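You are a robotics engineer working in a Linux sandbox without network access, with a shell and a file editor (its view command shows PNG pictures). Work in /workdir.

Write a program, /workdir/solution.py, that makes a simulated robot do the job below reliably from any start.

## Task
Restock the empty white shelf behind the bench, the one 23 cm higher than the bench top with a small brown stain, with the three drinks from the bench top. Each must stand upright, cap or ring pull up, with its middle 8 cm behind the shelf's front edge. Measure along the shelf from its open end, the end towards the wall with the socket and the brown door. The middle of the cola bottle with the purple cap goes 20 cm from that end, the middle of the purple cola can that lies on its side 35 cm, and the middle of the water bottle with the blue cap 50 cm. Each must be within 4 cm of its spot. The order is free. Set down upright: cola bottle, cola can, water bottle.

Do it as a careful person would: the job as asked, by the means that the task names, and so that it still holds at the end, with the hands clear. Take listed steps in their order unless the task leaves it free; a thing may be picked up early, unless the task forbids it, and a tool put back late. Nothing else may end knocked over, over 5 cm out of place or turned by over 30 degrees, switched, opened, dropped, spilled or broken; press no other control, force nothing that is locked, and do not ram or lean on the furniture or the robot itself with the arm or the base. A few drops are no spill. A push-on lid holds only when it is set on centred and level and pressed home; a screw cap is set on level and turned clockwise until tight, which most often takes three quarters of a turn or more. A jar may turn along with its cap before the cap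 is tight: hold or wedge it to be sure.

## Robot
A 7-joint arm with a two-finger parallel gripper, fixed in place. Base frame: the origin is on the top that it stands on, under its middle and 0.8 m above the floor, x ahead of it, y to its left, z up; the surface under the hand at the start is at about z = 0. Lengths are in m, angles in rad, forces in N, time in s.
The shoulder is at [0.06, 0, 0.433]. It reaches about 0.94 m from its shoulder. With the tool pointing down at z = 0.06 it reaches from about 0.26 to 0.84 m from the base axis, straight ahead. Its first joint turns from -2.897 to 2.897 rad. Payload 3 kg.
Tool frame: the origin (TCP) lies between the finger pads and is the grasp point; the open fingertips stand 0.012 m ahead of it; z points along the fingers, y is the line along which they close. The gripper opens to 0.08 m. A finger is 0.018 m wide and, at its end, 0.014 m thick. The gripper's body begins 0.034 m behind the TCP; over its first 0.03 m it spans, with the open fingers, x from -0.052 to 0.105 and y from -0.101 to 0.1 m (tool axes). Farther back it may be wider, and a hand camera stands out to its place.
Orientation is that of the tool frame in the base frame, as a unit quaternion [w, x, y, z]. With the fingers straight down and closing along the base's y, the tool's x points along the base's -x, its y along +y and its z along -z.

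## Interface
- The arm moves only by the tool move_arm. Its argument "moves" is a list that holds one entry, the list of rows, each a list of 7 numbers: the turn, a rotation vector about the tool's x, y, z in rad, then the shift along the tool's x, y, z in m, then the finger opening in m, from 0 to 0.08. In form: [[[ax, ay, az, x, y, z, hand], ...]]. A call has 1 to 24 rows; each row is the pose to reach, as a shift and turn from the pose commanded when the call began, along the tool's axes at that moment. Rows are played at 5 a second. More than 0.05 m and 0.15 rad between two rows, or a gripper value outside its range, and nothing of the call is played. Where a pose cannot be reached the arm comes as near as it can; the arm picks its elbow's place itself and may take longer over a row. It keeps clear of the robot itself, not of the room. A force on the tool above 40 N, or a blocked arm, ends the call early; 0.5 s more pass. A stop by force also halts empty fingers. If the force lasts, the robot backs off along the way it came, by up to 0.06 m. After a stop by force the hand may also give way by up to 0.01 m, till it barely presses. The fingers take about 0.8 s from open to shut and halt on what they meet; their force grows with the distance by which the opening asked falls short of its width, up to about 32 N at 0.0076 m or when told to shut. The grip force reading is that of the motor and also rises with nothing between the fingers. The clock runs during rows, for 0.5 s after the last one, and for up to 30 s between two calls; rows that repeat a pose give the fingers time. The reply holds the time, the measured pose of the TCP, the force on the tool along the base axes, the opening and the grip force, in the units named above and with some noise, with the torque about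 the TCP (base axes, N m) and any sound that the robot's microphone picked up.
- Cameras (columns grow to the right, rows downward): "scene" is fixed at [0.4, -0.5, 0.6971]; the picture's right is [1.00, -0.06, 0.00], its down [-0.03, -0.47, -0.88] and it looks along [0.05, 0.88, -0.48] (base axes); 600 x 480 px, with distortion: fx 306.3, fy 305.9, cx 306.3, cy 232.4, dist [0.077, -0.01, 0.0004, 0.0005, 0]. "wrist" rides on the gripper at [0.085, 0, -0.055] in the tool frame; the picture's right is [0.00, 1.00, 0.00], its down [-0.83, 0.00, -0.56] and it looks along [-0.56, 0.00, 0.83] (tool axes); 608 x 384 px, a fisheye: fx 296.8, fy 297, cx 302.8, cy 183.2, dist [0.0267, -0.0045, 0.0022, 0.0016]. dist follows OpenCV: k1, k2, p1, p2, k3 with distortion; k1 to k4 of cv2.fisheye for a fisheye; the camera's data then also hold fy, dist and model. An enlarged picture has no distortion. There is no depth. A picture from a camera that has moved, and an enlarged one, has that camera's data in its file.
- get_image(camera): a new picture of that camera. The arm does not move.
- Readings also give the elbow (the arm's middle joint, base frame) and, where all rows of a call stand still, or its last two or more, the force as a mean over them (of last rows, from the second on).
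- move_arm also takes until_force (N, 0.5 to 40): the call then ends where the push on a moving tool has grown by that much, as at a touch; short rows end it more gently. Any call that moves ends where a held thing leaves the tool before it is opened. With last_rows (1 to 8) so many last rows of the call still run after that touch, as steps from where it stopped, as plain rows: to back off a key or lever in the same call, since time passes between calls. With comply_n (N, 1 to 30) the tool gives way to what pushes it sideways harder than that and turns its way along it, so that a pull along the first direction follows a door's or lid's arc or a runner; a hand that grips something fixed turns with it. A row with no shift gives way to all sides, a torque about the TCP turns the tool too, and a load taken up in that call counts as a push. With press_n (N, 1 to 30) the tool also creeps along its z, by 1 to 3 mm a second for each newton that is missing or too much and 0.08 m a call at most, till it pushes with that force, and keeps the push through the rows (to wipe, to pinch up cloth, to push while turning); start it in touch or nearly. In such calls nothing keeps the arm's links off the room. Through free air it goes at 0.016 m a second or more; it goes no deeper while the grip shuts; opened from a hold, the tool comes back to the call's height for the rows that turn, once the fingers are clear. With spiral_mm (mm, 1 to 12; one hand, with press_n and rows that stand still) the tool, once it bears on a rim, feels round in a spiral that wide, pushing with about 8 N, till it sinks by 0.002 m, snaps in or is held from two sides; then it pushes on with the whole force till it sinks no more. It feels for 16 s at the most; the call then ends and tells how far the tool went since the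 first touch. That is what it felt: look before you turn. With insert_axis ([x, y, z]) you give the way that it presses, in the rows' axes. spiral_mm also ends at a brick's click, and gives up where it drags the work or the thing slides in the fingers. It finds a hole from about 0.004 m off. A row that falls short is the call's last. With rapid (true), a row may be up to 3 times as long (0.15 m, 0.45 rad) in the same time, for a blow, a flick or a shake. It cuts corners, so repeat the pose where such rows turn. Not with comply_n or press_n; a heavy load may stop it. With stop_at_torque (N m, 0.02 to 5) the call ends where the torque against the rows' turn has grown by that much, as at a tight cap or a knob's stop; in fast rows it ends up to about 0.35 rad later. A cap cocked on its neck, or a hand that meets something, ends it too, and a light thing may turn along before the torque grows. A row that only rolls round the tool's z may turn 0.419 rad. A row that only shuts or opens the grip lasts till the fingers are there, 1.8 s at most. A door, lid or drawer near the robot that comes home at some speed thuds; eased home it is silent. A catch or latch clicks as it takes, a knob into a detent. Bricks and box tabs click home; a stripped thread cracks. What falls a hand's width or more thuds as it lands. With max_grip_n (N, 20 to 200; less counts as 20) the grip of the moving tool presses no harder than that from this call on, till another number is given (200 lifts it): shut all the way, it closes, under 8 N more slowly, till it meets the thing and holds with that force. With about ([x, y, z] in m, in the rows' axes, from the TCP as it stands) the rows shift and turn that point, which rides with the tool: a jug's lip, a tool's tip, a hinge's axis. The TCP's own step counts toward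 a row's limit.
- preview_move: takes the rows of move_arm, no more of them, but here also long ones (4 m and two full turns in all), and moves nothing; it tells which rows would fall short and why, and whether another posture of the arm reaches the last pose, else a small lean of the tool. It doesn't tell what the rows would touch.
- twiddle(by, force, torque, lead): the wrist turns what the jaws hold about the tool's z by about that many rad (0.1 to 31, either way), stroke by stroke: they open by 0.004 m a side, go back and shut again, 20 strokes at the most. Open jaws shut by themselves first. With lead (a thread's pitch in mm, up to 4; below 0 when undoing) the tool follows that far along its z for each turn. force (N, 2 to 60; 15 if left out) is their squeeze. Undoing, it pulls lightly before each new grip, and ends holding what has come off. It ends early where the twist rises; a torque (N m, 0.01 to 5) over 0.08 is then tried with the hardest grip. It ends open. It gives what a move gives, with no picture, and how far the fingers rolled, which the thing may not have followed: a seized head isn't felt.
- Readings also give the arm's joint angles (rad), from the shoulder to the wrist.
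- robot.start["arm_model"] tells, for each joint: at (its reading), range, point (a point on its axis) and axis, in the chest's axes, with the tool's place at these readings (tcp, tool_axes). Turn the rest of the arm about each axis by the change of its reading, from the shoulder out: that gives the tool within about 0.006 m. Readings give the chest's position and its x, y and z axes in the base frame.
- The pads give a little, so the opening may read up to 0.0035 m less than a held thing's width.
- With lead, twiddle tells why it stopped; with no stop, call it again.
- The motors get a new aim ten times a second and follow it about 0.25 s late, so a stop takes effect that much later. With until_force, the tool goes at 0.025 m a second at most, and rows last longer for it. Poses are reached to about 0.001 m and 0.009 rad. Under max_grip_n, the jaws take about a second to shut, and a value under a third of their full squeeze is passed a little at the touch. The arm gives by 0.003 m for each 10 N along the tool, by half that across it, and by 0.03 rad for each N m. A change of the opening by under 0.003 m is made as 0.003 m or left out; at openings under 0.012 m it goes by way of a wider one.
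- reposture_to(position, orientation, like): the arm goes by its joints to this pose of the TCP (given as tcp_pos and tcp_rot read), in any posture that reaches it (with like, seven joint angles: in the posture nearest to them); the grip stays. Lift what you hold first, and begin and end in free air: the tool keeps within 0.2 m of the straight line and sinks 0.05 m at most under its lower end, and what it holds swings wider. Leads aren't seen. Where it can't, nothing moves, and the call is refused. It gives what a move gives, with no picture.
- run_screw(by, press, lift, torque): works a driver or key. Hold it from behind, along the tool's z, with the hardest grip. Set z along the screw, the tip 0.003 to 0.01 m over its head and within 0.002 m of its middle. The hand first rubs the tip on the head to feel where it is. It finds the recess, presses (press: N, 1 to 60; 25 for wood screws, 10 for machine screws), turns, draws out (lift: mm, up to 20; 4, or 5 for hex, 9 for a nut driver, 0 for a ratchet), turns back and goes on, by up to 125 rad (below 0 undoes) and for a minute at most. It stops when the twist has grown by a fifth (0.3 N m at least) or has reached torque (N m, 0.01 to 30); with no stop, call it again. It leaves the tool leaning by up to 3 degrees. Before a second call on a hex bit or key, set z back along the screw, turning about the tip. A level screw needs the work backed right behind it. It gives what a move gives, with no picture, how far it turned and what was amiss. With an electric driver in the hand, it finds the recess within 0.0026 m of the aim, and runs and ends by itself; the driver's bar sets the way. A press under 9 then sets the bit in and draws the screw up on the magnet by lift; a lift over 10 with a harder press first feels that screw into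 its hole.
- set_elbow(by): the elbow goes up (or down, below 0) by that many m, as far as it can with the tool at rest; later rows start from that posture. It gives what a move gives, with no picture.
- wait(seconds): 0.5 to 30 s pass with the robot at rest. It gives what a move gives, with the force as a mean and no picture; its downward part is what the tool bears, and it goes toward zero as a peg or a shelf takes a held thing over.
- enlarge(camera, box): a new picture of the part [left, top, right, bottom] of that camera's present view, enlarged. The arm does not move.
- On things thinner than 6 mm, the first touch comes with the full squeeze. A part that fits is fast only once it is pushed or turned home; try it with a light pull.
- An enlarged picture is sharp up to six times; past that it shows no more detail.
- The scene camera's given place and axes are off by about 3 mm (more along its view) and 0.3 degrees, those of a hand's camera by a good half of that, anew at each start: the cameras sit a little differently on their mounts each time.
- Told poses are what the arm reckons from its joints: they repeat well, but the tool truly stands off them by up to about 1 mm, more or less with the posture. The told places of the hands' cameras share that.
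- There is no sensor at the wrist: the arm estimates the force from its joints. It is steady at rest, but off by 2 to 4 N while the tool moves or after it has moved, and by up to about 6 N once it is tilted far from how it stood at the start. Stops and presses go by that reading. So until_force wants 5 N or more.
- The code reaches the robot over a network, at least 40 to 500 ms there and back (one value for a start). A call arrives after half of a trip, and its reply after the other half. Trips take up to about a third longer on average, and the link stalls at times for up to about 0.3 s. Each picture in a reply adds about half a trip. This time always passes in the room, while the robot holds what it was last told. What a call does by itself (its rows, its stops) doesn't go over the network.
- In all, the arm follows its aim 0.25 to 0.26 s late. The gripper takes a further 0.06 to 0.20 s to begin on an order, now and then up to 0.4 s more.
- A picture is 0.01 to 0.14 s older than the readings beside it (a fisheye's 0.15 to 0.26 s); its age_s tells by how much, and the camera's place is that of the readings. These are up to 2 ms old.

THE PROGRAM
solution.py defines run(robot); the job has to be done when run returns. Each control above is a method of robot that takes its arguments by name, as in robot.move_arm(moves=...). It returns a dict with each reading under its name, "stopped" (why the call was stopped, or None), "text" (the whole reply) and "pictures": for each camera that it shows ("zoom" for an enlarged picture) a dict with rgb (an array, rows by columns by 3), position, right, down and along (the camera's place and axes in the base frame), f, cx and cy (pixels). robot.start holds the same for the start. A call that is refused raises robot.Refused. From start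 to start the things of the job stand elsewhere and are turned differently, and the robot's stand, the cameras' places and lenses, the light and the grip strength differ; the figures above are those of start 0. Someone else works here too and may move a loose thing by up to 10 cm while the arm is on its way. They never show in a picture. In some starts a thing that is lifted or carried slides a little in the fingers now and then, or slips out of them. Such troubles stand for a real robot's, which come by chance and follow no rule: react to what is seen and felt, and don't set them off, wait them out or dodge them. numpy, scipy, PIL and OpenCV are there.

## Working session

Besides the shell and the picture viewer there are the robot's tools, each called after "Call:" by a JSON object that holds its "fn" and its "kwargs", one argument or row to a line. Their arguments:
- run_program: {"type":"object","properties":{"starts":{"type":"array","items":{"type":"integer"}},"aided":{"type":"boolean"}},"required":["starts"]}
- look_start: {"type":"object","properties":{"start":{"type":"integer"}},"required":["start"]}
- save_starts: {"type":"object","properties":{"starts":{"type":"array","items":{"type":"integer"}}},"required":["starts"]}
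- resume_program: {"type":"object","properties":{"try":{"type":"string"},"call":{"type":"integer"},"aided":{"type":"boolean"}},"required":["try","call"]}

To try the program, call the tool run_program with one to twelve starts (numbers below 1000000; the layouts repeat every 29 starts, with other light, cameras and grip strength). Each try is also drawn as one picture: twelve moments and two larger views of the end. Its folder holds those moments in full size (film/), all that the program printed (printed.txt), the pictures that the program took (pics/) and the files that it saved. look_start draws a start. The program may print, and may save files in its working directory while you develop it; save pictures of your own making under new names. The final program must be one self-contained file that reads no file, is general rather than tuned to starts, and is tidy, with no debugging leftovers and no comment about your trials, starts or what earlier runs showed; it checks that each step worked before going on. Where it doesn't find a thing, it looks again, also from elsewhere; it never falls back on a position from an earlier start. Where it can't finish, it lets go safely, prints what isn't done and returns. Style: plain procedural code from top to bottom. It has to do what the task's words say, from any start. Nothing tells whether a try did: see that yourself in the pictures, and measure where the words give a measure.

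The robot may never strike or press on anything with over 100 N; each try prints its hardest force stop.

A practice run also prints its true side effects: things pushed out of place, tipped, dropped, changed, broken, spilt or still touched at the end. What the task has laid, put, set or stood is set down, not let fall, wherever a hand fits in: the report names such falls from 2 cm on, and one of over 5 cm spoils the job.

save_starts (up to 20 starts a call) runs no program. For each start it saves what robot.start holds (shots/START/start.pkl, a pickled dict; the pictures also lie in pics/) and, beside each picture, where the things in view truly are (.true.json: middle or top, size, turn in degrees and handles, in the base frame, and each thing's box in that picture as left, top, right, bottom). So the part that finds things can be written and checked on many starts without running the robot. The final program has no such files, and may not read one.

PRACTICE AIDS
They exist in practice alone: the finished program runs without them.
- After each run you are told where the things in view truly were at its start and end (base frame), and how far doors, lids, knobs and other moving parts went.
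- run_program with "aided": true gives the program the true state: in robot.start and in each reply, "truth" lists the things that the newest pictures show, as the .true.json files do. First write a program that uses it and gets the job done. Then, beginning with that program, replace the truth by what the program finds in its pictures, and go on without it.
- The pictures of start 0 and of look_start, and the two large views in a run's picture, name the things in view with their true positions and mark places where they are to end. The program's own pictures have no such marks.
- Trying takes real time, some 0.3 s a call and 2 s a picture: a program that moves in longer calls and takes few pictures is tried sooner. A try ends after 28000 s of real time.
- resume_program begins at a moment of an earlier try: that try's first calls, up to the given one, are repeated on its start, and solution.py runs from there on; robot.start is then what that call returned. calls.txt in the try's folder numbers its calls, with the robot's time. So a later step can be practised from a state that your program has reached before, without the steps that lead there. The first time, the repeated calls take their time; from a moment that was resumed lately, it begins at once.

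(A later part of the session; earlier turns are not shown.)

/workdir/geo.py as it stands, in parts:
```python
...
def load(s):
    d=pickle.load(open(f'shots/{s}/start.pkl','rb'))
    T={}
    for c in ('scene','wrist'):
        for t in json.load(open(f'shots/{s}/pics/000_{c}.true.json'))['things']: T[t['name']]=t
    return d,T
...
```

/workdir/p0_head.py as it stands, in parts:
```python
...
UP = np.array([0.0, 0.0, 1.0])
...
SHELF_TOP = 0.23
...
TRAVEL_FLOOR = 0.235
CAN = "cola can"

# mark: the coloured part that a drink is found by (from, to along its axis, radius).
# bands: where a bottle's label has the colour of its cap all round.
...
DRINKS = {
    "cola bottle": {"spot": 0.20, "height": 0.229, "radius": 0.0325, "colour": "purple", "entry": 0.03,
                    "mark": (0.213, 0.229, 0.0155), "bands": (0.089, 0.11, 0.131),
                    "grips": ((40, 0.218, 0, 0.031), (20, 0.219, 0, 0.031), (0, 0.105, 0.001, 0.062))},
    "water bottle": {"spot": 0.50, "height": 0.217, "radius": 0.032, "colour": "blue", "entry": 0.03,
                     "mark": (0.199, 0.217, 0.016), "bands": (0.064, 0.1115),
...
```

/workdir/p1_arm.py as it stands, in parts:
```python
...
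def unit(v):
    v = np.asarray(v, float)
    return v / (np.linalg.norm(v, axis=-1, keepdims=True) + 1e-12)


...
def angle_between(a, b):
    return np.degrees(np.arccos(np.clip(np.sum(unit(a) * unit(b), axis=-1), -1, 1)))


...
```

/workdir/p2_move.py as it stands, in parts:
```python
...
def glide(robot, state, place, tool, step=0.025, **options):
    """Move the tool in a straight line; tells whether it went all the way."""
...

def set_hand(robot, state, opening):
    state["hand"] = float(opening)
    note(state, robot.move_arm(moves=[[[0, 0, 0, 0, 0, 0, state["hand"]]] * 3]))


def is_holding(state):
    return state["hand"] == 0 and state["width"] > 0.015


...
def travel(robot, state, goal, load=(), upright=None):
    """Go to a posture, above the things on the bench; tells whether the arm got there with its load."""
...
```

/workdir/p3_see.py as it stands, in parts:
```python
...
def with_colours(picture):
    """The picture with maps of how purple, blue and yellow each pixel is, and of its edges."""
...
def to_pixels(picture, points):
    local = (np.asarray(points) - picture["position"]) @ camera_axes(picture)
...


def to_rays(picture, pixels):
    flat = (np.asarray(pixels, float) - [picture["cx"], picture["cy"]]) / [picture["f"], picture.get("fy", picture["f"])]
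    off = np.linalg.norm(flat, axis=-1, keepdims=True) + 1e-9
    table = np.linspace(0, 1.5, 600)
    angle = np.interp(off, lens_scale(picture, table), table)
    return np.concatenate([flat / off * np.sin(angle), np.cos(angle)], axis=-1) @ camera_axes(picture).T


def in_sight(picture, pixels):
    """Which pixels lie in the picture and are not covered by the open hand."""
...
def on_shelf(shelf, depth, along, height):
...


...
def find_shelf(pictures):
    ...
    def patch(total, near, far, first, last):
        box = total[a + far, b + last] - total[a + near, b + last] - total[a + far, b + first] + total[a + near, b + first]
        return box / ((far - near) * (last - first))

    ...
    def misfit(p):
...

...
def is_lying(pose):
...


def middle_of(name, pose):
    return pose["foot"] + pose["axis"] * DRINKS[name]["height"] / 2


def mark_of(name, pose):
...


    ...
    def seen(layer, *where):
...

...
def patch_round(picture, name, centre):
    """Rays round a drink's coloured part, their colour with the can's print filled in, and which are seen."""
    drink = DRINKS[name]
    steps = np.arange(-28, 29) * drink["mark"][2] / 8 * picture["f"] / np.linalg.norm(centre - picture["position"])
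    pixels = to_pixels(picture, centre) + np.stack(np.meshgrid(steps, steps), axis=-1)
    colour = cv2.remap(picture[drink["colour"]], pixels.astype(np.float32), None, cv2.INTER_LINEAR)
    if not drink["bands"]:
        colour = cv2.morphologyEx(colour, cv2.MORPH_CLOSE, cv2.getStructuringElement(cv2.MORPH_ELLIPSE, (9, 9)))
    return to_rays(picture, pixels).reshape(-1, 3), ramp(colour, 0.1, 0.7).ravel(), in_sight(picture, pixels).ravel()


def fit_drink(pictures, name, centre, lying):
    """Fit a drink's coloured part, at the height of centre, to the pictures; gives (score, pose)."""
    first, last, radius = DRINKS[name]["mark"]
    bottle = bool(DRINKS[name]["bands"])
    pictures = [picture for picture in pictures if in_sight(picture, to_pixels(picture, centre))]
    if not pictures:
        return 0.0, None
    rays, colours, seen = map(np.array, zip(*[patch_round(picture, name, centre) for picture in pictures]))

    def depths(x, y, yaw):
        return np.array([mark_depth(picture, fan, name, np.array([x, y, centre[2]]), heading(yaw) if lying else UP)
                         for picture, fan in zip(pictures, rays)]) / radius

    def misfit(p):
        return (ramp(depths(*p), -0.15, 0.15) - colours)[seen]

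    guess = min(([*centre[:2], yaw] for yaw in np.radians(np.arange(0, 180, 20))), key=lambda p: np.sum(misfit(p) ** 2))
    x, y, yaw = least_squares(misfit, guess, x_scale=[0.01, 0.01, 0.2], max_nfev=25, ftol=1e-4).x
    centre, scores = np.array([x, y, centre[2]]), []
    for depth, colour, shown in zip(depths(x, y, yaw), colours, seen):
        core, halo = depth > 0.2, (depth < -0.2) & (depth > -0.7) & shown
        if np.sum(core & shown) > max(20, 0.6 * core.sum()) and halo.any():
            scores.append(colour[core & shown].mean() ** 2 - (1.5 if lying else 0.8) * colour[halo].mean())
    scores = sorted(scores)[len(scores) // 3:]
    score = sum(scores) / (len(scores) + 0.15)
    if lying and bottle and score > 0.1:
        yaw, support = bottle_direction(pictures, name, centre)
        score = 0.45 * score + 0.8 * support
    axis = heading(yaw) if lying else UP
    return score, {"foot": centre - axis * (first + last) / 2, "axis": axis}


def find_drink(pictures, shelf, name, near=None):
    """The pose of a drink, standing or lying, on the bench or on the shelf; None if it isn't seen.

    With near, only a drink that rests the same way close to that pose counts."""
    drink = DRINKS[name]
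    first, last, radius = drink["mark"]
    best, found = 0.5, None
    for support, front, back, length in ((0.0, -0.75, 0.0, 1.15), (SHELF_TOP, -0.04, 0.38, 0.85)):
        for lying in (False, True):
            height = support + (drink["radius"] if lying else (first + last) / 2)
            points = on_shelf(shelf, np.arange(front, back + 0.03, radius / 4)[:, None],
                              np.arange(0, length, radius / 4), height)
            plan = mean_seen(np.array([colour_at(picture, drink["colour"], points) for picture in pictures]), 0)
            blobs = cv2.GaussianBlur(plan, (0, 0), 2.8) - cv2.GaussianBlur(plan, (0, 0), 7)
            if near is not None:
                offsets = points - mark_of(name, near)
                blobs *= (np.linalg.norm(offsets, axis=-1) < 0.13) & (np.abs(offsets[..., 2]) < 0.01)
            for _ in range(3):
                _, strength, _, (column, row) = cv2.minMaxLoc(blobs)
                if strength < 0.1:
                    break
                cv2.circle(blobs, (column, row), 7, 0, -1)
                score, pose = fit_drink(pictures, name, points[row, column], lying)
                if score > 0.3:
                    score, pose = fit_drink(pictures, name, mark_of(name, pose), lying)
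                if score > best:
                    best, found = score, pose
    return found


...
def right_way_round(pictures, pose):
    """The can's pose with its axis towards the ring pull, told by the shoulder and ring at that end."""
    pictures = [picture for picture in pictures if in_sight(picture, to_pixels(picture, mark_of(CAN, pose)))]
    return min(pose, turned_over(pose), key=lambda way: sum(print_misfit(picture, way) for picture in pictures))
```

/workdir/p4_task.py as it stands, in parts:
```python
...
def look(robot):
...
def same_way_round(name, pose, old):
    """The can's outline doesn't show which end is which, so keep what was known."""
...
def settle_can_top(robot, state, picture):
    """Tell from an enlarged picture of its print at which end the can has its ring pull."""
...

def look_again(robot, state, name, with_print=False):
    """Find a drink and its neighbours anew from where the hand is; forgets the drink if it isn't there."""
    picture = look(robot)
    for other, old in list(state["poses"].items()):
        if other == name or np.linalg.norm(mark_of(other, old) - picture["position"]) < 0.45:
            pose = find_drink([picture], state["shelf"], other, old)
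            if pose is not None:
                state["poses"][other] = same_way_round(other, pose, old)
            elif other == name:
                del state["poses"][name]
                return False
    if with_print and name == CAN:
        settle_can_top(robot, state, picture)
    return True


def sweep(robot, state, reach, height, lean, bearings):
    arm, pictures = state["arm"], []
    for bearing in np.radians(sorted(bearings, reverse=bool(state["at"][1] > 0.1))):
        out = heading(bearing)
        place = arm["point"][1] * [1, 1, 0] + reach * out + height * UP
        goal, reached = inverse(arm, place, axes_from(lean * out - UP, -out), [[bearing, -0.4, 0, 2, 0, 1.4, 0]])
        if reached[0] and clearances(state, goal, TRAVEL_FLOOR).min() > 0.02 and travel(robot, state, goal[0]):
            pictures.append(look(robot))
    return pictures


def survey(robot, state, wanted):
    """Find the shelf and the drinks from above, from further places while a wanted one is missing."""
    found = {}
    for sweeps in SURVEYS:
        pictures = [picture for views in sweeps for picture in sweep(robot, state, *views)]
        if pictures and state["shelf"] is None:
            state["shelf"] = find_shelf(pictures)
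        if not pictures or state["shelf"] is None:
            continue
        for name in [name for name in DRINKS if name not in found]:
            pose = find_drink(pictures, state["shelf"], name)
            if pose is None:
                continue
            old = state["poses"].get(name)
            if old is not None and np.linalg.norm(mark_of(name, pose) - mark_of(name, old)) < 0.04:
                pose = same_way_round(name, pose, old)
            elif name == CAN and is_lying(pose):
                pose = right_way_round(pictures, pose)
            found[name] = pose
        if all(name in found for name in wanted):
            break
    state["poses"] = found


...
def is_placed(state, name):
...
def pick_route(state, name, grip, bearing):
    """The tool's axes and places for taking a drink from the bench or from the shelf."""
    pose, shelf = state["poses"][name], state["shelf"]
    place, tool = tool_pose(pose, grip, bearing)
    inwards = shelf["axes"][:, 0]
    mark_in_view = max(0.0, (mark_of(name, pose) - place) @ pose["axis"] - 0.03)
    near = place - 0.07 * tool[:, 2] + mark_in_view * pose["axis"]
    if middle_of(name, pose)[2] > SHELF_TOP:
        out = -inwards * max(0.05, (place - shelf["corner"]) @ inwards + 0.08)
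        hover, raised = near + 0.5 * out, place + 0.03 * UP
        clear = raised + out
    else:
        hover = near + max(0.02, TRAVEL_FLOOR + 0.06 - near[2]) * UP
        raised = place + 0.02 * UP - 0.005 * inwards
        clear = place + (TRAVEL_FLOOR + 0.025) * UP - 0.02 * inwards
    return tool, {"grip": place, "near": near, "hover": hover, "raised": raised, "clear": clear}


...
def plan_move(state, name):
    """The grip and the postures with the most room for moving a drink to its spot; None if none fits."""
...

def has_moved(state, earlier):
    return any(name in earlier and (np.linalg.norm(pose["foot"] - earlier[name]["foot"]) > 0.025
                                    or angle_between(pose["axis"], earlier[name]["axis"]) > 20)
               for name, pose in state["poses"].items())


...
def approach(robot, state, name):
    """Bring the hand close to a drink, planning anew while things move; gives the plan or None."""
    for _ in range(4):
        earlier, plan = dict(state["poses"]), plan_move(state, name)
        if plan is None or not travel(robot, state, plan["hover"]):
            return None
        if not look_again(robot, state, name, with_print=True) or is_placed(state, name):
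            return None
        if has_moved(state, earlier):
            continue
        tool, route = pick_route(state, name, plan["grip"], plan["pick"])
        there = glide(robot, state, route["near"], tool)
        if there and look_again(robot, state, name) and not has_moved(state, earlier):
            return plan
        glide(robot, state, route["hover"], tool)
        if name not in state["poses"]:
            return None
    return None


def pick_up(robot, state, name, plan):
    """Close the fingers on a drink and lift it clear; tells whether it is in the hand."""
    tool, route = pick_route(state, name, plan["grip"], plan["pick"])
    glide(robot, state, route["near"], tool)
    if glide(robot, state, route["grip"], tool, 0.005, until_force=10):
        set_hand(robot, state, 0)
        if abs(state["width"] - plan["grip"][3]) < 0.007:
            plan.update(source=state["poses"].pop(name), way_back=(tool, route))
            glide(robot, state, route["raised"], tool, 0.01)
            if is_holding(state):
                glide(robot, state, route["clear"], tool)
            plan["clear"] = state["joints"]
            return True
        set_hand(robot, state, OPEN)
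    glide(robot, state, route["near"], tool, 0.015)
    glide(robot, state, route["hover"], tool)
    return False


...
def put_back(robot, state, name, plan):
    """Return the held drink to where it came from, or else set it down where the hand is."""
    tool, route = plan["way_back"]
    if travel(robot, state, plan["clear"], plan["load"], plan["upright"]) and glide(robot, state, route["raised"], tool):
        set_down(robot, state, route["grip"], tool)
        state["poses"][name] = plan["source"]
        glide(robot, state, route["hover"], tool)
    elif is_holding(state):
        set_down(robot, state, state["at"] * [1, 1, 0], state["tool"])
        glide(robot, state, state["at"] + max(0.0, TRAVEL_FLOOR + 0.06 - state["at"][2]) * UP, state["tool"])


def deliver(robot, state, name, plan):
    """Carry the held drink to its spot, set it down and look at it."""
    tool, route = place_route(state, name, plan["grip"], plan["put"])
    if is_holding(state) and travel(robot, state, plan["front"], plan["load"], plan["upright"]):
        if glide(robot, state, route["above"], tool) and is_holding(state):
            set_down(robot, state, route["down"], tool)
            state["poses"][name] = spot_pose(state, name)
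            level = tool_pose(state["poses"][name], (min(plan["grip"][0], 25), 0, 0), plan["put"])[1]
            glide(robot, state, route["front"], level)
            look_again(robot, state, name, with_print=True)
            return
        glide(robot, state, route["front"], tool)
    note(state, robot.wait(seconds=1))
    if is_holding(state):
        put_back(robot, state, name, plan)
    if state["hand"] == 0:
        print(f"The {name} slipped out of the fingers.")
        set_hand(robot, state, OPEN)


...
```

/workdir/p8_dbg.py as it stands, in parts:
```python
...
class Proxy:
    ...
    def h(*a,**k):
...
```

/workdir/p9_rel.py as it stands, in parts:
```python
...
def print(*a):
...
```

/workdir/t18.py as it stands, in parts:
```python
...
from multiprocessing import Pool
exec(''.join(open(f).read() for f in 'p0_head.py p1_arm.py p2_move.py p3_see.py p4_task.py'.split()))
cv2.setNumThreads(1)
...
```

Call:
{"fn": "run_program", "kwargs": {
  "starts": [344,343,373,390],
  "aided": true
}}

```text
start 344: the program ran to its end; ended at 275 s after 177 calls; force stops 0; side effects: none; picture: runs/022_start344/film.png
truly, at the start (base frame, m): cola bottle middle [0.257, 0.472, 0.113], turned -69.0 degrees; bench rack drinks shelf top [0.812, 0.33, 0.23], turned 0.0 degrees; cola can middle [0.355, 0.557, 0.033], turned 0.0 degrees; water bottle middle [0.287, 0.31, 0.107], turned -60.0 degrees; lid middle [0.287, 0.31, 0.21], turned -61.0 degrees; bottle cap middle [0.257, 0.472, 0.221], turned -69.0 degrees
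truly, at the end (base frame, m): cola bottle middle [0.704, -0.068, 0.343], turned -124.0 degrees; bench rack drinks shelf top [0.812, 0.33, 0.23], turned 0.0 degrees; cola can middle [0.702, 0.079, 0.288], turned -97.0 degrees; water bottle middle [0.696, 0.223, 0.337], turned 121.0 degrees; lid middle [0.696, 0.223, 0.44], turned 121.0 degrees; bottle cap middle [0.704, -0.068, 0.451], turned -124.0 degrees; ring pull middle [0.702, 0.079, 0.344], turned to -0.0 degrees (shut 0.0, open 100.0)
truly, parts that move: spray bottle trigger turns from 0 (shut) to 20 (open) degrees: -0 at the start, -0 to -0 on the way, -0 at the end; kitchen scale tare button slides from 0 (shut) to 2 (open) mm: -0 at the start, -0 to -0 on the way, -0 at the end; ring pull turns from 0 (shut) to 100 (open) degrees: -0 at the start, -0 to -0 on the way, -0 at the end
FAULT {'tip': 'water bottle', 'can': 'stand'}
The water bottle slipped out of the fingers.
The cola can slipped out of the fingers.
Done: the three drinks stand on their spots.

start 343: the program ran to its end; ended at 250 s after 175 calls; force stops 0; side effects: none; picture: runs/022_start343/film.png
truly, at the start (base frame, m): cola bottle middle [0.385, -0.091, 0.113], turned 172.0 degrees; bench rack drinks shelf top [0.808, -0.341, 0.23], turned -45.0 degrees; cola can middle [0.645, 0.143, 0.033], turned -45.0 degrees; water bottle middle [0.618, -0.044, 0.107], turned -2.0 degrees; bottle cap middle [0.385, -0.091, 0.221], turned 172.0 degrees
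truly, at the end (base frame, m): cola bottle middle [0.444, -0.546, 0.343], turned -148.0 degrees; bench rack drinks shelf top [0.808, -0.341, 0.23], turned -45.0 degrees; cola can middle [0.552, -0.44, 0.288], turned -136.0 degrees; water bottle middle [0.649, -0.339, 0.337], turned 6.0 degrees; bottle cap middle [0.444, -0.546, 0.451], turned -148.0 degrees; lid middle [0.649, -0.339, 0.44], turned 6.0 degrees; ring pull middle [0.551, -0.44, 0.344], turned to -0.0 degrees (shut 0.0, open 100.0)
truly, parts that move: kitchen scale tare button slides from 0 (shut) to 2 (open) mm: -0 at the start, -0 to -0 on the way, -0 at the end; spray bottle trigger turns from 0 (shut) to 20 (open) degrees: -0 at the start, -0 to -0 on the way, -0 at the end; ring pull turns from 0 (shut) to 100 (open) degrees: -0 at the start, -0 to -0 on the way, -0 at the end
FAULT {'tip': 'water bottle', 'can': 'stand'}
The water bottle slipped out of the fingers.
The cola can slipped out of the fingers.
Done: the three drinks stand on their spots.

start 373: the program ran to its end; ended at 169 s after 136 calls; force stops 0; side effects: water tipped; water was dropped, not set down; picture: runs/022_start373/film.png
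truly, at the start (base frame, m): cola bottle middle [0.257, 0.472, 0.113], turned -69.0 degrees; bench rack drinks shelf top [0.812, 0.33, 0.23], turned 0.0 degrees; cola can middle [0.355, 0.557, 0.033], turned 0.0 degrees; water bottle middle [0.287, 0.31, 0.107], turned -60.0 degrees; lid middle [0.287, 0.31, 0.21], turned -61.0 degrees; bottle cap middle [0.257, 0.472, 0.221], turned -69.0 degrees
truly, at the end (base frame, m): cola bottle middle [0.258, 0.474, 0.113], turned -69.0 degrees; bench rack drinks shelf top [0.812, 0.33, 0.23], turned 0.0 degrees; cola can middle [0.355, 0.557, 0.033], turned 0.0 degrees; water bottle middle [0.252, 0.379, 0.032], turned 30.0 degrees
truly, parts that move: spray bottle trigger turns from 0 (shut) to 20 (open) degrees: -0 at the start, -0 to -0 on the way, -0 at the end; kitchen scale tare button slides from 0 (shut) to 2 (open) mm: -0 at the start, -0 to -0 on the way, -0 at the end
FAULT {'tip': 'water bottle', 'can': 'stand'}
The water bottle slipped out of the fingers.
Not done: the cola bottle doesn't stand on its spot.
Not done: the water bottle doesn't stand on its spot.
Not done: the cola can doesn't stand on its spot.

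start 390: the program ran to its end; ended at 271 s after 177 calls; force stops 0; side effects: none; picture: runs/022_start390/film.png
truly, at the start (base frame, m): cola bottle middle [0.57, 0.288, 0.113], turned 27.0 degrees; bench rack drinks shelf top [0.812, 0.28, 0.23], turned 0.0 degrees; cola can middle [0.355, 0.507, 0.033], turned 0.0 degrees; water bottle middle [0.268, 0.337, 0.107], turned 64.0 degrees; spray bottle trigger middle [0.535, -0.253, 0.225], turned to -0.0 degrees (shut 0.0, open 20.0)
truly, at the end (base frame, m): cola bottle middle [0.702, -0.128, 0.343], turned 11.0 degrees; bench rack drinks shelf top [0.812, 0.28, 0.23], turned 0.0 degrees; cola can middle [0.703, 0.023, 0.288], turned -99.0 degrees; water bottle middle [0.706, 0.173, 0.337], turned -21.0 degrees; bottle cap middle [0.702, -0.128, 0.451], turned 11.0 degrees; spray bottle trigger middle [0.535, -0.253, 0.225], turned to -0.0 degrees (shut 0.0, open 20.0)
truly, parts that move: spray bottle trigger turns from 0 (shut) to 20 (open) degrees: -0 at the start, -0 to -0 on the way, -0 at the end; kitchen scale tare button slides from 0 (shut) to 2 (open) mm: -0 at the start, -0 to -0 on the way, -0 at the end; ring pull turns from 0 (shut) to 100 (open) degrees: -0 at the start, -0 to -0 on the way, -0 at the end
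FAULT {'tip': 'water bottle', 'can': 'stand'}
The water bottle slipped out of the fingers.
The cola can slipped out of the fingers.
Done: the three drinks stand on their spots.
```

```bash
cd /workdir && sed -n '/!! tip/,$p' runs/022_start373/log.txt | grep -E '^==|STOP|REFUSED' | sed -E "s/array\(.*//; s/'(cola|water) /\1/g; s/ bottle'//g" | cut -c1-190 | head -16
```

```text
== survey [waterbottle']
== found {colabottle': '[0.259 0.467 0.   ] [0. 0. 1.]', waterbottle': '[0.304 0.283 0.032] [-0.5   0.87  0.  ]', colacan': '[0.356 0.494 0.033] [-0.01  1.    0.  ]'}
== plan water bottle None 0.2s
==== restock cola bottle
== plan cola bottle ((40, 0.218, 0, 0.031), 30, -15, 
== look cola bottle True {colabottle': '[0.261 0.475 0.   ] [0. 0. 1.]', waterbottle': '[0.304 0.283 0.032] [-0.5   0.87  0.  ]', colacan': '[0.346 0.496 0.033] [0.11 0.99 0.  ]'}
== look cola bottle True {colabottle': '[0.26  0.475 0.   ] [0. 0. 1.]', waterbottle': '[0.304 0.283 0.032] [-0.5   0.87  0.  ]', colacan': '[0.275 0.474 0.033] [0.73 0.68 0.  ]'}
== plan cola bottle ((40, 0.218, 0, 0.031), 30, -15, 
== look cola bottle True {colabottle': '[0.259 0.475 0.   ] [0. 0. 1.]', waterbottle': '[0.304 0.283 0.032] [-0.5   0.87  0.  ]', colacan': '[0.349 0.497 0.033] [0.06 1.   0.  ]'}
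== plan cola bottle ((40, 0.218, 0, 0.031), 30, -15, 
== look cola bottle True {colabottle': '[0.26  0.475 0.   ] [0. 0. 1.]', waterbottle': '[0.304 0.283 0.032] [-0.5   0.87  0.  ]', colacan': '[0.349 0.498 0.033] [0.08 1.   0.  ]'}
== look cola bottle True {colabottle': '[0.26  0.475 0.   ] [0. 0. 1.]', waterbottle': '[0.304 0.283 0.032] [-0.5   0.87  0.  ]', colacan': '[0.275 0.474 0.033] [0.72 0.69 0.  ]'}
== plan cola bottle ((40, 0.218, 0, 0.031), 30, -15, 
== look cola bottle True {colabottle': '[0.259 0.475 0.   ] [0. 0. 1.]', waterbottle': '[0.304 0.283 0.032] [-0.5   0.87  0.  ]', colacan': '[0.349 0.497 0.033] [0.08 1.   0.  ]'}
==== restock cola can
== plan cola can None 0.2s
```

```bash
cd /workdir && python3 - <<'E'
s=open('p0_head.py').read()
s=s.replace('CAN = "cola can"\n','CAN = "cola can"\nCOLA_BOTTLE = "cola bottle"\n').replace('    "cola bottle": {"spot": 0.20','    COLA_BOTTLE: {"spot": 0.20')
s=s.replace('''                    "mark": (0.213, 0.229, 0.0155), "bands": (0.089, 0.11, 0.131),
                    "grips"''','''                  "mark": (0.213, 0.229, 0.0155), "bands": (0.089, 0.11, 0.131),
                  "grips"''')
open('p0_head.py','w').write(s)

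s=open('p3_see.py').read()
s=s.replace('''    pictures = [picture for picture in pictures if in_sight(picture, to_pixels(picture, centre))]
    if not pictures:
        return 0.0, None
''','''    if not pictures:
        return 0.0, None
''')
old=s[s.index("def find_drink"):s.index("    drink = DRINKS[name]\n    first, last, radius = drink[\"mark\"]\n    best")]
new='''def views_of(pictures, name, point, known):
    """The pictures that show a point; for the can, not in line with the cola bottle's label, which is purple too."""
    pictures = [picture for picture in pictures if in_sight(picture, to_pixels(picture, point))]
    if name != CAN or COLA_BOTTLE not in known:
        return pictures
    label = middle_of(COLA_BOTTLE, known[COLA_BOTTLE])
    return [picture for picture in pictures
            if np.linalg.norm(np.cross(unit(point - picture["position"]), label - point)) > 0.045]


def find_drink(pictures, shelf, name, known, near=None):
    """The pose of a drink, standing or lying, on the bench or on the shelf; None if it isn't seen.

    With near, only a drink that rests the same way close to that pose counts."""
'''
s=s.replace(old,new)
old=s[s.index("                score, pose = fit_drink(pictures, name, points[row"):s.index("                if score > best:")]
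new='''                centre = points[row, column]
                score, pose = fit_drink(views_of(pictures, name, centre, known), name, centre, lying)
                if score > 0.3:
                    centre = mark_of(name, pose)
                    score, pose = fit_drink(views_of(pictures, name, centre, known), name, centre, lying)
'''
s=s.replace(old,new)
s=s.replace('''    pictures = [picture for picture in pictures if in_sight(picture, to_pixels(picture, mark_of(CAN, pose)))]
''','')
open('p3_see.py','w').write(s)

s=open('p4_task.py').read()
old=s[s.index("def look_again"):s.index("def sweep")]
new='''def look_again(robot, state, name, thorough=True):
    """Find a drink anew from where the hand is, and forget it if it isn't there.

    A thorough look also takes in its neighbours and tells the can's ends apart."""
    picture = look(robot)
    for other, old in list(state["poses"].items()):
        if other == name or (thorough and np.linalg.norm(mark_of(other, old) - picture["position"]) < 0.45):
            pose = find_drink([picture], state["shelf"], other, state["poses"], old)
            if pose is not None:
                state["poses"][other] = same_way_round(other, pose, old)
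            elif other == name:
                del state["poses"][name]
                return False
    if thorough and name == CAN:
        settle_can_top(robot, state, picture)
    return True


'''
s=s.replace(old,new)
s=s.replace('pose = find_drink(pictures, state["shelf"], name)\n','pose = find_drink(pictures, state["shelf"], name, found)\n')
s=s.replace("pose = right_way_round(pictures, pose)","pose = right_way_round(views_of(pictures, CAN, mark_of(CAN, pose), found), pose)")
old=s[s.index("def has_moved"):s.index("def pick_up")]
new='''def has_moved(pose, old):
    return np.linalg.norm(pose["foot"] - old["foot"]) > 0.025 or angle_between(pose["axis"], old["axis"]) > 20


# ---------------------------------------------------------------- handling a drink

def approach(robot, state, name):
    """Bring the hand close to a drink, planning anew while things move; gives the plan or None."""
    poses = state["poses"]
    for attempt in range(4):
        earlier, plan = dict(poses), plan_move(state, name)
        if plan is None or not travel(robot, state, plan["hover"]):
            return None
        if not look_again(robot, state, name) or is_placed(state, name):
            return None
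        if any(has_moved(poses[other], earlier[other]) for other in (poses if attempt < 2 else [name])):
            continue
        tool, route = pick_route(state, name, plan["grip"], plan["pick"])
        there = glide(robot, state, route["near"], tool)
        if there and look_again(robot, state, name, thorough=False) and not has_moved(poses[name], earlier[name]):
            return plan
        glide(robot, state, route["hover"], tool)
        if name not in poses:
            return None
    return None


'''
s=s.replace(old,new).replace("look_again(robot, state, name, with_print=True)","look_again(robot, state, name)")
open('p4_task.py','w').write(s)
E
cat > t19.py <<'E'
# true and false can scores in saved surveys and looks, with and without the decoy rule
import pickle,glob,sys,re,numpy as np
from multiprocessing import Pool
exec(''.join(open(f).read() for f in 'p0_head.py p1_arm.py p2_move.py p3_see.py p4_task.py'.split()))
cv2.setNumThreads(1)
_f=fit_drink;OUT=[]
def fit_drink(P,n,c,l):
    r=_f(P,n,c,l)
    if r[1] is not None and OUT and OUT[-1][3]: OUT.pop();OUT.append((r[0],middle_of(n,r[1]),l,False))
    elif r[1] is not None: OUT.append((r[0],middle_of(n,r[1]),l,r[0]>0.3))
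    elif OUT and OUT[-1][3]: OUT.pop()
    return r
def one(d):
    fs=sorted(glob.glob(d+'/s*.pkl'),key=lambda f:int(re.search(r'/s(\d+)_',f)[1]));G=[];cur=[];res=[]
    for f in fs:
        if 'survey' in f:
            cur.append(f)
            if len(cur)==7: G.append(cur)
        else: cur=[]
    sh=pickle.load(open([f for f in fs if 'look' in f][0],'rb'))['shelf']
    for k,g in enumerate(G[:1]+G[1:][-1:]):
        D=[pickle.load(open(f,'rb')) for f in g];P=[with_colours(x['pic']) for x in D]
        T={t['name']:t for x in D for t in x['truth'] or [] if 'centre' in t}
        if CAN in T: c,ly=np.array(T[CAN]['centre']),T[CAN]['tilt']>45
        else: c,ly=(on_shelf(sh,0.08,0.35,0.288),False) if k else (on_shelf(sh,-0.265,0.797,0.033),True)
        b=find_drink(P,sh,COLA_BOTTLE,{});row=[d[5:8]+d[-3:],k]
        for known in({},{COLA_BOTTLE:b} if b else {}):
            OUT.clear();find_drink(P,sh,CAN,known)
            ok=lambda o:np.linalg.norm(o[1]-c)<0.025 and o[2]==ly
            row+=[round(float(max([o[0] for o in OUT if t(o)],default=0)),2) for t in(ok,lambda o:np.linalg.norm(o[1]-c)>0.06,lambda o:not ok(o) and np.linalg.norm(o[1]-c)<=0.06)]
        res.append(row)
    return res
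if __name__=='__main__':
    ds=sum([sorted(glob.glob(f'runs/{r}_*')) for r in sys.argv[1:]],[])
    with Pool(2) as p: R=sum(p.map(one,ds),[])
    for k in(0,1):
        A=np.array([r[2:] for r in R if r[1]==k]);print('survey',k,len(A),'true/far/near before, after');print(np.percentile(A,[0,10,50,90,100],axis=0).round(2))
    print([r for r in R if r[5]-max(r[6:])<0.05])
E
time python3 t19.py 012 014 019 021 022
```

```text
survey 0 27 true/far/near before, after
[[0.   0.   0.   0.   0.   0.  ]
 [0.   0.   0.   0.   0.   0.  ]
 [0.85 0.11 0.77 0.85 0.07 0.77]
 [0.9  0.95 0.82 0.9  0.95 0.82]
 [0.91 0.97 0.83 0.91 0.97 0.83]]
survey 1 21 true/far/near before, after
[[0.82 0.1  0.67 0.82 0.   0.67]
 [0.9  0.13 0.7  0.9  0.   0.7 ]
 [0.94 0.23 0.74 0.94 0.13 0.74]
 [0.96 0.47 0.82 0.96 0.35 0.82]
 [0.97 0.61 0.85 0.97 0.57 0.85]]
[['012200', 0, 0.0, 0.97, 0.0, 0.0, 0.97, 0.0], ['012203', 0, 0.0, 0.08, 0.59, 0.0, 0.07, 0.59], ['012205', 0, 0.0, 0.97, 0.0, 0.0, 0.97, 0.0], ['012206', 0, 0.0, 0.96, 0.0, 0.0, 0.96, 0.0], ['012207', 0, 0.0, 0.91, 0.0, 0.0, 0.91, 0.0], ['012210', 0, 0.0, 0.95, 0.0, 0.0, 0.95, 0.0], ['012211', 0, 0.0, 0.91, 0.0, 0.0, 0.91, 0.0], ['014310', 0, 0.82, 0.09, 0.78, 0.82, 0.0, 0.78], ['014315', 0, 0.85, 0.12, 0.81, 0.85, 0.12, 0.81], ['021342', 0, 0.83, 0.0, 0.78, 0.83, 0.0, 0.78], ['022373', 0, 0.84, 0.15, 0.81, 0.84, 0.15, 0.81], ['022373', 1, 0.82, 0.18, 0.82, 0.82, 0.18, 0.82], ['022390', 0, 0.82, 0.04, 0.78, 0.82, 0.0, 0.78]]
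real	2m7.702s
user	4m11.748s
sys	0m0.610s
```

```bash
cd /workdir && cat > t20.py <<'E'
import pickle,glob,sys,re,numpy as np
from multiprocessing import Pool
src=''.join(open(f).read() for f in 'p0_head.py p1_arm.py p2_move.py p3_see.py p4_task.py'.split())
src=src.replace("    centre, scores = np.array([x, y, centre[2]]), []\n","    centre, scores = np.array([x, y, centre[2]]), [];RAW[0]=(depths(x,y,yaw).astype('f2'),colours.astype('f2'),seen)\n")
RAW=[0];exec(src);cv2.setNumThreads(1)
_f=fit_drink;OUT=[]
def fit_drink(P,n,c,l):
    r=_f(P,n,c,l)
    if r[1] is not None and r[0]>0.3: OUT.append((r[0],middle_of(n,r[1]),l,RAW[0]))
    return r
def one(d):
    fs=sorted(glob.glob(d+'/s*.pkl'),key=lambda f:int(re.search(r'/s(\d+)_',f)[1]));G=[];cur=[];res=[]
    for f in fs:
        if 'survey' in f:
            cur.append(f)
            if len(cur)==7: G.append(cur)
        else: cur=[]
    sh=pickle.load(open([f for f in fs if 'look' in f][0],'rb'))['shelf']
    for k,g in enumerate(G[:3]+G[3:][-1:]):
        D=[pickle.load(open(f,'rb')) for f in g];P=[with_colours(x['pic']) for x in D]
        T={t['name']:t for x in D for t in x['truth'] or [] if 'centre' in t}
        if CAN not in T: continue
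        c,ly=np.array(T[CAN]['centre']),T[CAN]['tilt']>45
        b=find_drink(P,sh,COLA_BOTTLE,{});OUT.clear();find_drink(P,sh,CAN,{COLA_BOTTLE:b} if b else {})
        res.append((d[5:8]+d[-3:],k,ly,[(bool(np.linalg.norm(o[1]-c)<0.02 and o[2]==ly),o[2],o[3]) for o in OUT]))
    return res
if __name__=='__main__':
    ds=sum([sorted(glob.glob(f'runs/{r}_*')) for r in sys.argv[1:]],[])
    with Pool(2) as p: pickle.dump(sum(p.map(one,ds),[]),open('canraw.pkl','wb'))
E
python3 t20.py 014 015 019 021 022; cat > t21.py <<'E'
import pickle,numpy as np
R=pickle.load(open('canraw.pkl','rb'))
def score(raw,ly,k,far,drop):
    S=[]
    for d,c,s in zip(*raw):
        c=c.astype('f4');core,halo=d>0.2,(d<-0.2)&(d>-far)&s
        if np.sum(core&s)>max(20,0.6*core.sum()) and halo.any(): S.append(c[core&s].mean()**2-k[int(ly)]*c[halo].mean())
    S=sorted(S)[int(len(S)*drop):];return sum(S)/(len(S)+0.15)
for k,far,drop in[((0.8,1.5),0.7,1/3),((1.5,1.5),0.7,1/3),((2.5,2.5),0.7,1/3),((2.5,1.5),0.7,1/3),((1.5,1.5),0.7,0),((2.5,2.5),0.7,0),((4,4),0.7,1/3)]:
    out=''
    for ly in(True,False):
        T=[];M=[]
        for n,i,l,H in R:
            if l!=ly: continue
            t=max([score(h[2],h[1],k,far,drop) for h in H if h[0]],default=0);f=max([score(h[2],h[1],k,far,drop) for h in H if not h[0]],default=0)
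            T.append(t);M.append(t-f)
        out+=f"  ly={int(ly)} n={len(T)} true {np.sort(T)[[0,1,3,len(T)//2]].round(2)} margin {np.sort(M)[[0,1,3,len(T)//2]].round(2)}"
    print(k,far,round(drop,2),out)
E
python3 t21.py
```

```text
(0.8, 1.5) 0.7 0.33   ly=1 n=62 true [0.78 0.81 0.82 0.88] margin [-0.02  0.    0.02  0.07]  ly=0 n=24 true [0.87 0.91 0.92 0.94] margin [0.09 0.1  0.11 0.2 ]
(1.5, 1.5) 0.7 0.33   ly=1 n=62 true [0.78 0.81 0.82 0.88] margin [0.01 0.03 0.04 0.1 ]  ly=0 n=24 true [0.87 0.91 0.92 0.94] margin [0.09 0.1  0.11 0.2 ]
(2.5, 2.5) 0.7 0.33   ly=1 n=62 true [0.72 0.75 0.82 0.88] margin [-0.04  0.02  0.06  0.16]  ly=0 n=24 true [0.87 0.91 0.92 0.94] margin [0.12 0.14 0.16 0.24]
(2.5, 1.5) 0.7 0.33   ly=1 n=62 true [0.78 0.81 0.82 0.88] margin [0.02 0.06 0.07 0.16]  ly=0 n=24 true [0.87 0.91 0.92 0.94] margin [0.09 0.1  0.11 0.19]
(1.5, 1.5) 0.7 0   ly=1 n=62 true [0.77 0.77 0.8  0.88] margin [0.03 0.03 0.1  0.18]  ly=0 n=24 true [0.85 0.88 0.91 0.92] margin [0.14 0.14 0.15 0.21]
(2.5, 2.5) 0.7 0   ly=1 n=62 true [0.71 0.73 0.78 0.88] margin [0.03 0.03 0.14 0.28]  ly=0 n=24 true [0.85 0.88 0.91 0.92] margin [0.17 0.17 0.18 0.25]
(4, 4) 0.7 0.33   ly=1 n=62 true [0.64 0.67 0.82 0.88] margin [-0.1  -0.03  0.09  0.24]  ly=0 n=24 true [0.87 0.91 0.92 0.94] margin [0.16 0.19 0.22 0.3 ]
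```

```bash
cd /workdir && python3 - <<'E'
s=open('p3_see.py').read()
s=s.replace("(1.5 if lying else 0.8) * colour[halo].mean())","(0.8 if bottle and not lying else 2.2) * colour[halo].mean())")
s=s.replace("    scores = sorted(scores)[len(scores) // 3:]\n","    if bottle:\n        scores = sorted(scores)[len(scores) // 3:]\n")
open('p3_see.py','w').write(s)
E
cat > t22.py <<'E'
import pickle,glob,sys,re,numpy as np,collections
from multiprocessing import Pool
exec(''.join(open(f).read() for f in 'p0_head.py p1_arm.py p2_move.py p3_see.py p4_task.py'.split()))
cv2.setNumThreads(1)
_f=fit_drink;OUT=[]
def fit_drink(P,n,c,l):
    r=_f(P,n,c,l);OUT.append(r[0]);return r
def one(d):
    res=[]
    for f in glob.glob(d+'/s*look.pkl'):
        D=pickle.load(open(f,'rb'));P=with_colours(D['pic']);T={t['name']:t for t in D['truth'] or [] if 'centre' in t}
        for n,old in D['poses'].items():
            me=n==D['job']
            if not me and np.linalg.norm(mark_of(n,old)-P['position'])>0.45: continue
            OUT.clear();p=find_drink([P],D['shelf'],n,D['poses'],old)
            ref=np.array(T[n]['centre']) if n in T else middle_of(n,old)
            if np.linalg.norm(middle_of(n,old)-ref)>0.03: continue
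            res.append(((n,'target' if me else 'other','lying' if is_lying(old) else 'shelf' if old['foot'][2]>0.1 else 'bench'),max(OUT,default=0),None if p is None else np.linalg.norm((middle_of(n,p)-ref)[:2]),f))
    return res
if __name__=='__main__':
    ds=sum([sorted(glob.glob(f'runs/{r}_*')) for r in sys.argv[1:]],[])
    with Pool(2) as p: R=sum(p.map(one,ds),[])
    for k in sorted({r[0] for r in R}):
        A=[r for r in R if r[0]==k];e=[r[2] for r in A if r[2] is not None]
        print(k,len(A),'missed',len(A)-len(e),'score',np.sort([r[1] for r in A])[[0,min(1,len(A)-1),len(A)//2]].round(2),'err mm',e and (np.sort(e)[[len(e)//2,-2 if len(e)>1 else -1,-1]]*1000).round())
    print([(r[0][0],round(r[1],2),r[3][5:-9]) for r in R if r[0][1]=='target' and r[1]<0.62])
E
python3 t22.py 012 014 019 020 021 022
```

```text
('cola bottle', 'other', 'bench') 29 missed 21 score [0. 0. 0.] err mm [3. 4. 4.]
('cola bottle', 'other', 'shelf') 63 missed 35 score [0. 0. 0.] err mm [  8. 107. 112.]
('cola bottle', 'target', 'bench') 94 missed 0 score [0.79 0.79 0.87] err mm [2. 5. 7.]
('cola bottle', 'target', 'lying') 6 missed 0 score [0.63 0.63 0.77] err mm [4. 5. 5.]
('cola bottle', 'target', 'shelf') 49 missed 1 score [0.75 0.77 0.87] err mm [ 2. 12. 17.]
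('cola can', 'other', 'lying') 115 missed 53 score [0.   0.   0.59] err mm [3. 7. 7.]
('cola can', 'other', 'shelf') 1 missed 0 score [0.74 0.74 0.74] err mm [7. 7. 7.]
('cola can', 'target', 'lying') 120 missed 0 score [0.82 0.83 0.87] err mm [ 2. 13. 14.]
('cola can', 'target', 'shelf') 34 missed 0 score [0.7  0.87 0.87] err mm [ 6. 13. 21.]
('water bottle', 'other', 'bench') 45 missed 25 score [0. 0. 0.] err mm [ 2.  8. 10.]
('water bottle', 'other', 'lying') 24 missed 19 score [0.2  0.25 0.35] err mm [3. 4. 5.]
('water bottle', 'other', 'shelf') 69 missed 46 score [0. 0. 0.] err mm [14. 49. 75.]
('water bottle', 'target', 'bench') 79 missed 0 score [0.85 0.86 0.87] err mm [ 2.  7. 10.]
('water bottle', 'target', 'lying') 8 missed 0 score [0.57 0.7  0.86] err mm [2. 4. 5.]
('water bottle', 'target', 'shelf') 28 missed 1 score [0.52 0.63 0.87] err mm [ 3.  9. 14.]
[('water bottle', np.float32(0.52), '022_start343/s22'), ('water bottle', np.float64(0.57), '022_start344/s43')]
```

```bash
cd /workdir && python3 - <<'E'
s=open('p3_see.py').read()
s=s.replace('''def middle_of(name, pose):''','''def is_on_bench(pose):
    return pose["foot"][2] < SHELF_TOP - 0.05


def middle_of(name, pose):''')
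open('p3_see.py','w').write(s)
s=open('p4_task.py').read()
s=s.replace('''        if other == name or (thorough and np.linalg.norm(mark_of(other, old) - picture["position"]) < 0.45):
''','''        neighbour = is_on_bench(old) and np.linalg.norm(mark_of(other, old) - picture["position"]) < 0.45
        if other == name or (thorough and neighbour):
''').replace("also takes in its neighbours and tells","also takes in its neighbours on the bench and tells")
old=s[s.index("    if middle_of(name, pose)[2] > SHELF_TOP:"):s.index('    return tool, {"grip": place')]
new='''    if is_on_bench(pose):
        hover = near + max(0.02, TRAVEL_FLOOR + 0.06 - near[2]) * UP
        raised = place + 0.02 * UP - 0.005 * inwards
        clear = place + (TRAVEL_FLOOR + 0.025) * UP - 0.02 * inwards
    else:
        out = -inwards * max(0.05, (place - shelf["corner"]) @ inwards + 0.08)
        hover, raised = near + 0.5 * out, place + 0.03 * UP
        clear = raised + out
'''
open('p4_task.py','w').write(s.replace(old,new))
s=open('t22.py').read()
s=s.replace("if not me and np","if not me or 0 and np").replace("if not me or 0 and np.linalg.norm(mark_of(n,old)-P['position'])>0.45: continue","if not me: continue")
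s=s.replace("ref)[:2]),f))","ref)[:2]),f,n in T,round(float(np.linalg.norm(mark_of(n,old)-D['at'])),2)))")
s=s[:s.index("    for k in sorted")]+"    for r in sorted([r for r in R if r[2] is None or r[2]>0.009],key=lambda r:r[0]): print(r[0][0],r[0][2],round(float(r[1]),2),r[2] and round(r[2]*1000),r[3][5:-9],'truth',r[4],'tcp dist',r[5])\n"
open('t23.py','w').write(s)
E
python3 t23.py 012 014 019 020 021 022
```

```text
cola bottle shelf 0.75 12 019_start324/s19 truth True tcp dist 0.18
cola bottle shelf 0.77 17 019_start326/s19 truth True tcp dist 0.18
cola bottle shelf 0.87 None 019_start327/s19 truth True tcp dist 0.18
cola can lying 0.87 14 021_start342/s48 truth True tcp dist 0.26
cola can lying 0.87 13 021_start342/s50 truth True tcp dist 0.07
cola can shelf 0.87 13 012_start200/s14 truth False tcp dist 0.17
cola can shelf 0.87 12 012_start202/s14 truth False tcp dist 0.17
cola can shelf 0.87 9 012_start205/s14 truth False tcp dist 0.17
cola can shelf 0.87 11 012_start206/s14 truth False tcp dist 0.17
cola can shelf 0.87 21 012_start208/s14 truth False tcp dist 0.17
water bottle bench 0.87 10 012_start205/s08 truth False tcp dist 0.1
water bottle shelf 0.87 9 021_start361/s19 truth True tcp dist 0.18
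water bottle shelf 0.52 None 022_start343/s22 truth True tcp dist 0.18
water bottle shelf 0.71 14 022_start344/s44 truth True tcp dist 0.18
```

```bash
cd /workdir && cat p0_head.py p1_arm.py p2_move.py p3_see.py p4_task.py > solution.py && python3 - <<'E'
import ast,re
s=open('solution.py').read();t=ast.parse(s)
names=[n.name for n in t.body if isinstance(n,ast.FunctionDef)]+[x.id for n in t.body if isinstance(n,ast.Assign) for x in n.targets]+[a.asname or a.name for n in t.body if isinstance(n,(ast.Import,ast.ImportFrom)) for a in n.names]
print('unused',[n for n in names if len(re.findall(r'\b'+n+r'\b',s))<2],'lines',s.count('\n'),'long',[i+1 for i,l in enumerate(s.split('\n')) if len(l)>120])
print(re.findall(r'truth|open\(|pickle|debug|dbg|trial\b.*#',s))
for f in [n for n in t.body if isinstance(n,ast.FunctionDef)]:
    st={x.id for x in ast.walk(f) if isinstance(x,ast.Name) and isinstance(x.ctx,ast.Store)}|{a.arg for a in f.args.args};ld={x.id for x in ast.walk(f) if isinstance(x,ast.Name) and isinstance(x.ctx,ast.Load)}
    if st-ld-{'_'}: print(f.name,st-ld)
E
sed -n 1,42p solution.py; python3 t9.py 2>&1 | tail -3 | cut -c1-200
```

```text
unused ['run'] lines 920 long [374, 435, 563, 859]
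[]
"""Restock the empty shelf with the cola bottle, the cola can and the water bottle.

The hand camera finds the shelf and the drinks. Each drink is looked at again from close by, gripped
(bottles by the cap, the can round its middle), carried above everything on the bench, lowered until
it touches the shelf, let go and checked. Whatever is not standing on its spot is fetched again.
"""
import cv2
import numpy as np
from scipy.linalg import block_diag
from scipy.optimize import least_squares
from scipy.spatial.transform import Rotation

UP = np.array([0.0, 0.0, 1.0])
OPEN = 0.08
SHELF_TOP = 0.23
TAG_HEIGHT = 0.218
SPOT_DEPTH = 0.08
SPOT_TOLERANCE = 0.025
TRAVEL_FLOOR = 0.235
CAN = "cola can"
COLA_BOTTLE = "cola bottle"

# mark: the coloured part that a drink is found by (from, to along its axis, radius).
# bands: where a bottle's label has the colour of its cap all round.
# grips: (fingers' dip in degrees when the drink is upright, height on it, how far short of its axis, width).
# entry: how high above its spot a drink is brought in.
DRINKS = {
    COLA_BOTTLE: {"spot": 0.20, "height": 0.229, "radius": 0.0325, "colour": "purple", "entry": 0.03,
                  "mark": (0.213, 0.229, 0.0155), "bands": (0.089, 0.11, 0.131),
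                  "grips": ((40, 0.218, 0, 0.031), (20, 0.219, 0, 0.031), (0, 0.105, 0.001, 0.062))},
    "water bottle": {"spot": 0.50, "height": 0.217, "radius": 0.032, "colour": "blue", "entry": 0.03,
                     "mark": (0.199, 0.217, 0.016), "bands": (0.064, 0.1115),
                     "grips": ((40, 0.207, 0, 0.031), (20, 0.208, 0, 0.031), (0, 0.1, 0.001, 0.062))},
    CAN: {"spot": 0.35, "height": 0.115, "radius": 0.033, "colour": "purple", "entry": 0.05,
          "mark": (0.012, 0.112, 0.0315), "bands": (),
          "grips": ((0, 0.062, 0.001, 0.065), (20, 0.095, 0.004, 0.065))},
}
# The can's outline (height, radius), the heights at which its purple begins and ends by turns,
# and the part whose print isn't the same all round.
CAN_OUTLINE = ((0, 0.024), (0.01, 0.0325), (0.097, 0.0325), (0.103, 0.0305), (0.111, 0.0262), (0.115, 0.027))
CAN_RINGS = (0.0105, 0.0142, 0.017, 0.102, 0.105, 0.111)
CAN_LOGO = (0.023, 0.101)
26 31111 3111 21111 3111 2111 211 | d40   30   -5 3 1 0.072 0.021 | d40    0    0 2 1 0.082 0.027 | d0    0   -5 2 4 0.120 0.005  1s
27 21111 3111 21111 3111 2111 211 | d40   20  -15 3 1 0.095 0.017 | d40  350   -5 2 1 0.050 0.027 | d0    0  -15 2 4 0.120 0.005  1s
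28 31111 3111 21111 3111 2111 211 | d40  330  -15 2 2 0.055 0.017 | d40   10   -5 2 1 0.056 0.027 | d0    0  -10 3 4 0.120 0.005  1s
```

```bash
cd /workdir && python3 - <<'E'
def sub(f,*pairs):
    s=open(f).read()
    for a,b in pairs:
        assert s.count(a)==1,(f,a);s=s.replace(a,b)
    open(f,'w').write(s)
sub('p2_move.py',('''def set_hand(''','''def rise(robot, state):
    """Go straight up until the hand is above the things on the bench."""
    glide(robot, state, state["at"] + max(0.0, TRAVEL_FLOOR + 0.1 - state["at"][2]) * UP, state["tool"])


def set_hand('''))
sub('p4_task.py',('''            if is_holding(state):
                glide(robot, state, route["clear"], tool)
''','''            glide(robot, state, route["clear"], tool)
'''),
('''        glide(robot, state, state["at"] + max(0.0, TRAVEL_FLOOR + 0.06 - state["at"][2]) * UP, state["tool"])
''','''        rise(robot, state)
'''),
('''        print(f"The {name} slipped out of the fingers.")
''','''        print(f"The {name} slipped out of the fingers.")
        rise(robot, state)
'''),
('''    if travel(robot, state, plan["clear"], plan["load"], plan["upright"]) and glide(robot, state, route["raised"], tool):
''','''    back = travel(robot, state, plan["clear"], plan["load"], plan["upright"])
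    if back and glide(robot, state, route["raised"], tool):
'''),
('''"""Close the fingers on a drink and lift it clear; tells whether it is in the hand."""''','''"""Close the fingers on a drink and lift it clear; tells whether they took hold of it."""'''))
sub('p3_see.py',('''    flat = (np.asarray(pixels, float) - [picture["cx"], picture["cy"]]) / [picture["f"], picture.get("fy", picture["f"])]
''','''    flat = np.asarray(pixels, float) - [picture["cx"], picture["cy"]]
    flat /= [picture["f"], picture.get("fy", picture["f"])]
'''),
('''        box = total[a + far, b + last] - total[a + near, b + last] - total[a + far, b + first] + total[a + near, b + first]
''','''        box = (total[a + far, b + last] - total[a + near, b + last]
               - total[a + far, b + first] + total[a + near, b + first])
'''),
('''    guess = min(([*centre[:2], yaw] for yaw in np.radians(np.arange(0, 180, 20))), key=lambda p: np.sum(misfit(p) ** 2))
''','''    guesses = [[*centre[:2], yaw] for yaw in np.radians(np.arange(0, 180, 20))]
    guess = min(guesses, key=lambda p: np.sum(misfit(p) ** 2))
'''))
sub('p0_head.py',('''(bottles by the cap, the can round its middle), carried above everything on the bench, lowered until
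it touches the shelf, let go and checked. Whatever is not standing on its spot is fetched again.''','''(a standing bottle by its cap, anything else round its middle), carried above everything on the bench,
lowered until it touches the shelf, let go and checked. Whatever isn't on its spot is fetched again.'''))
E
cat p0_head.py p1_arm.py p2_move.py p3_see.py p4_task.py > solution.py && python3 -c "import solution" && awk 'length>120' solution.py | wc -l; md5sum solution.py
```

```text
1
9b9aef581141fb3c5b5f2168209efe50  solution.py
```

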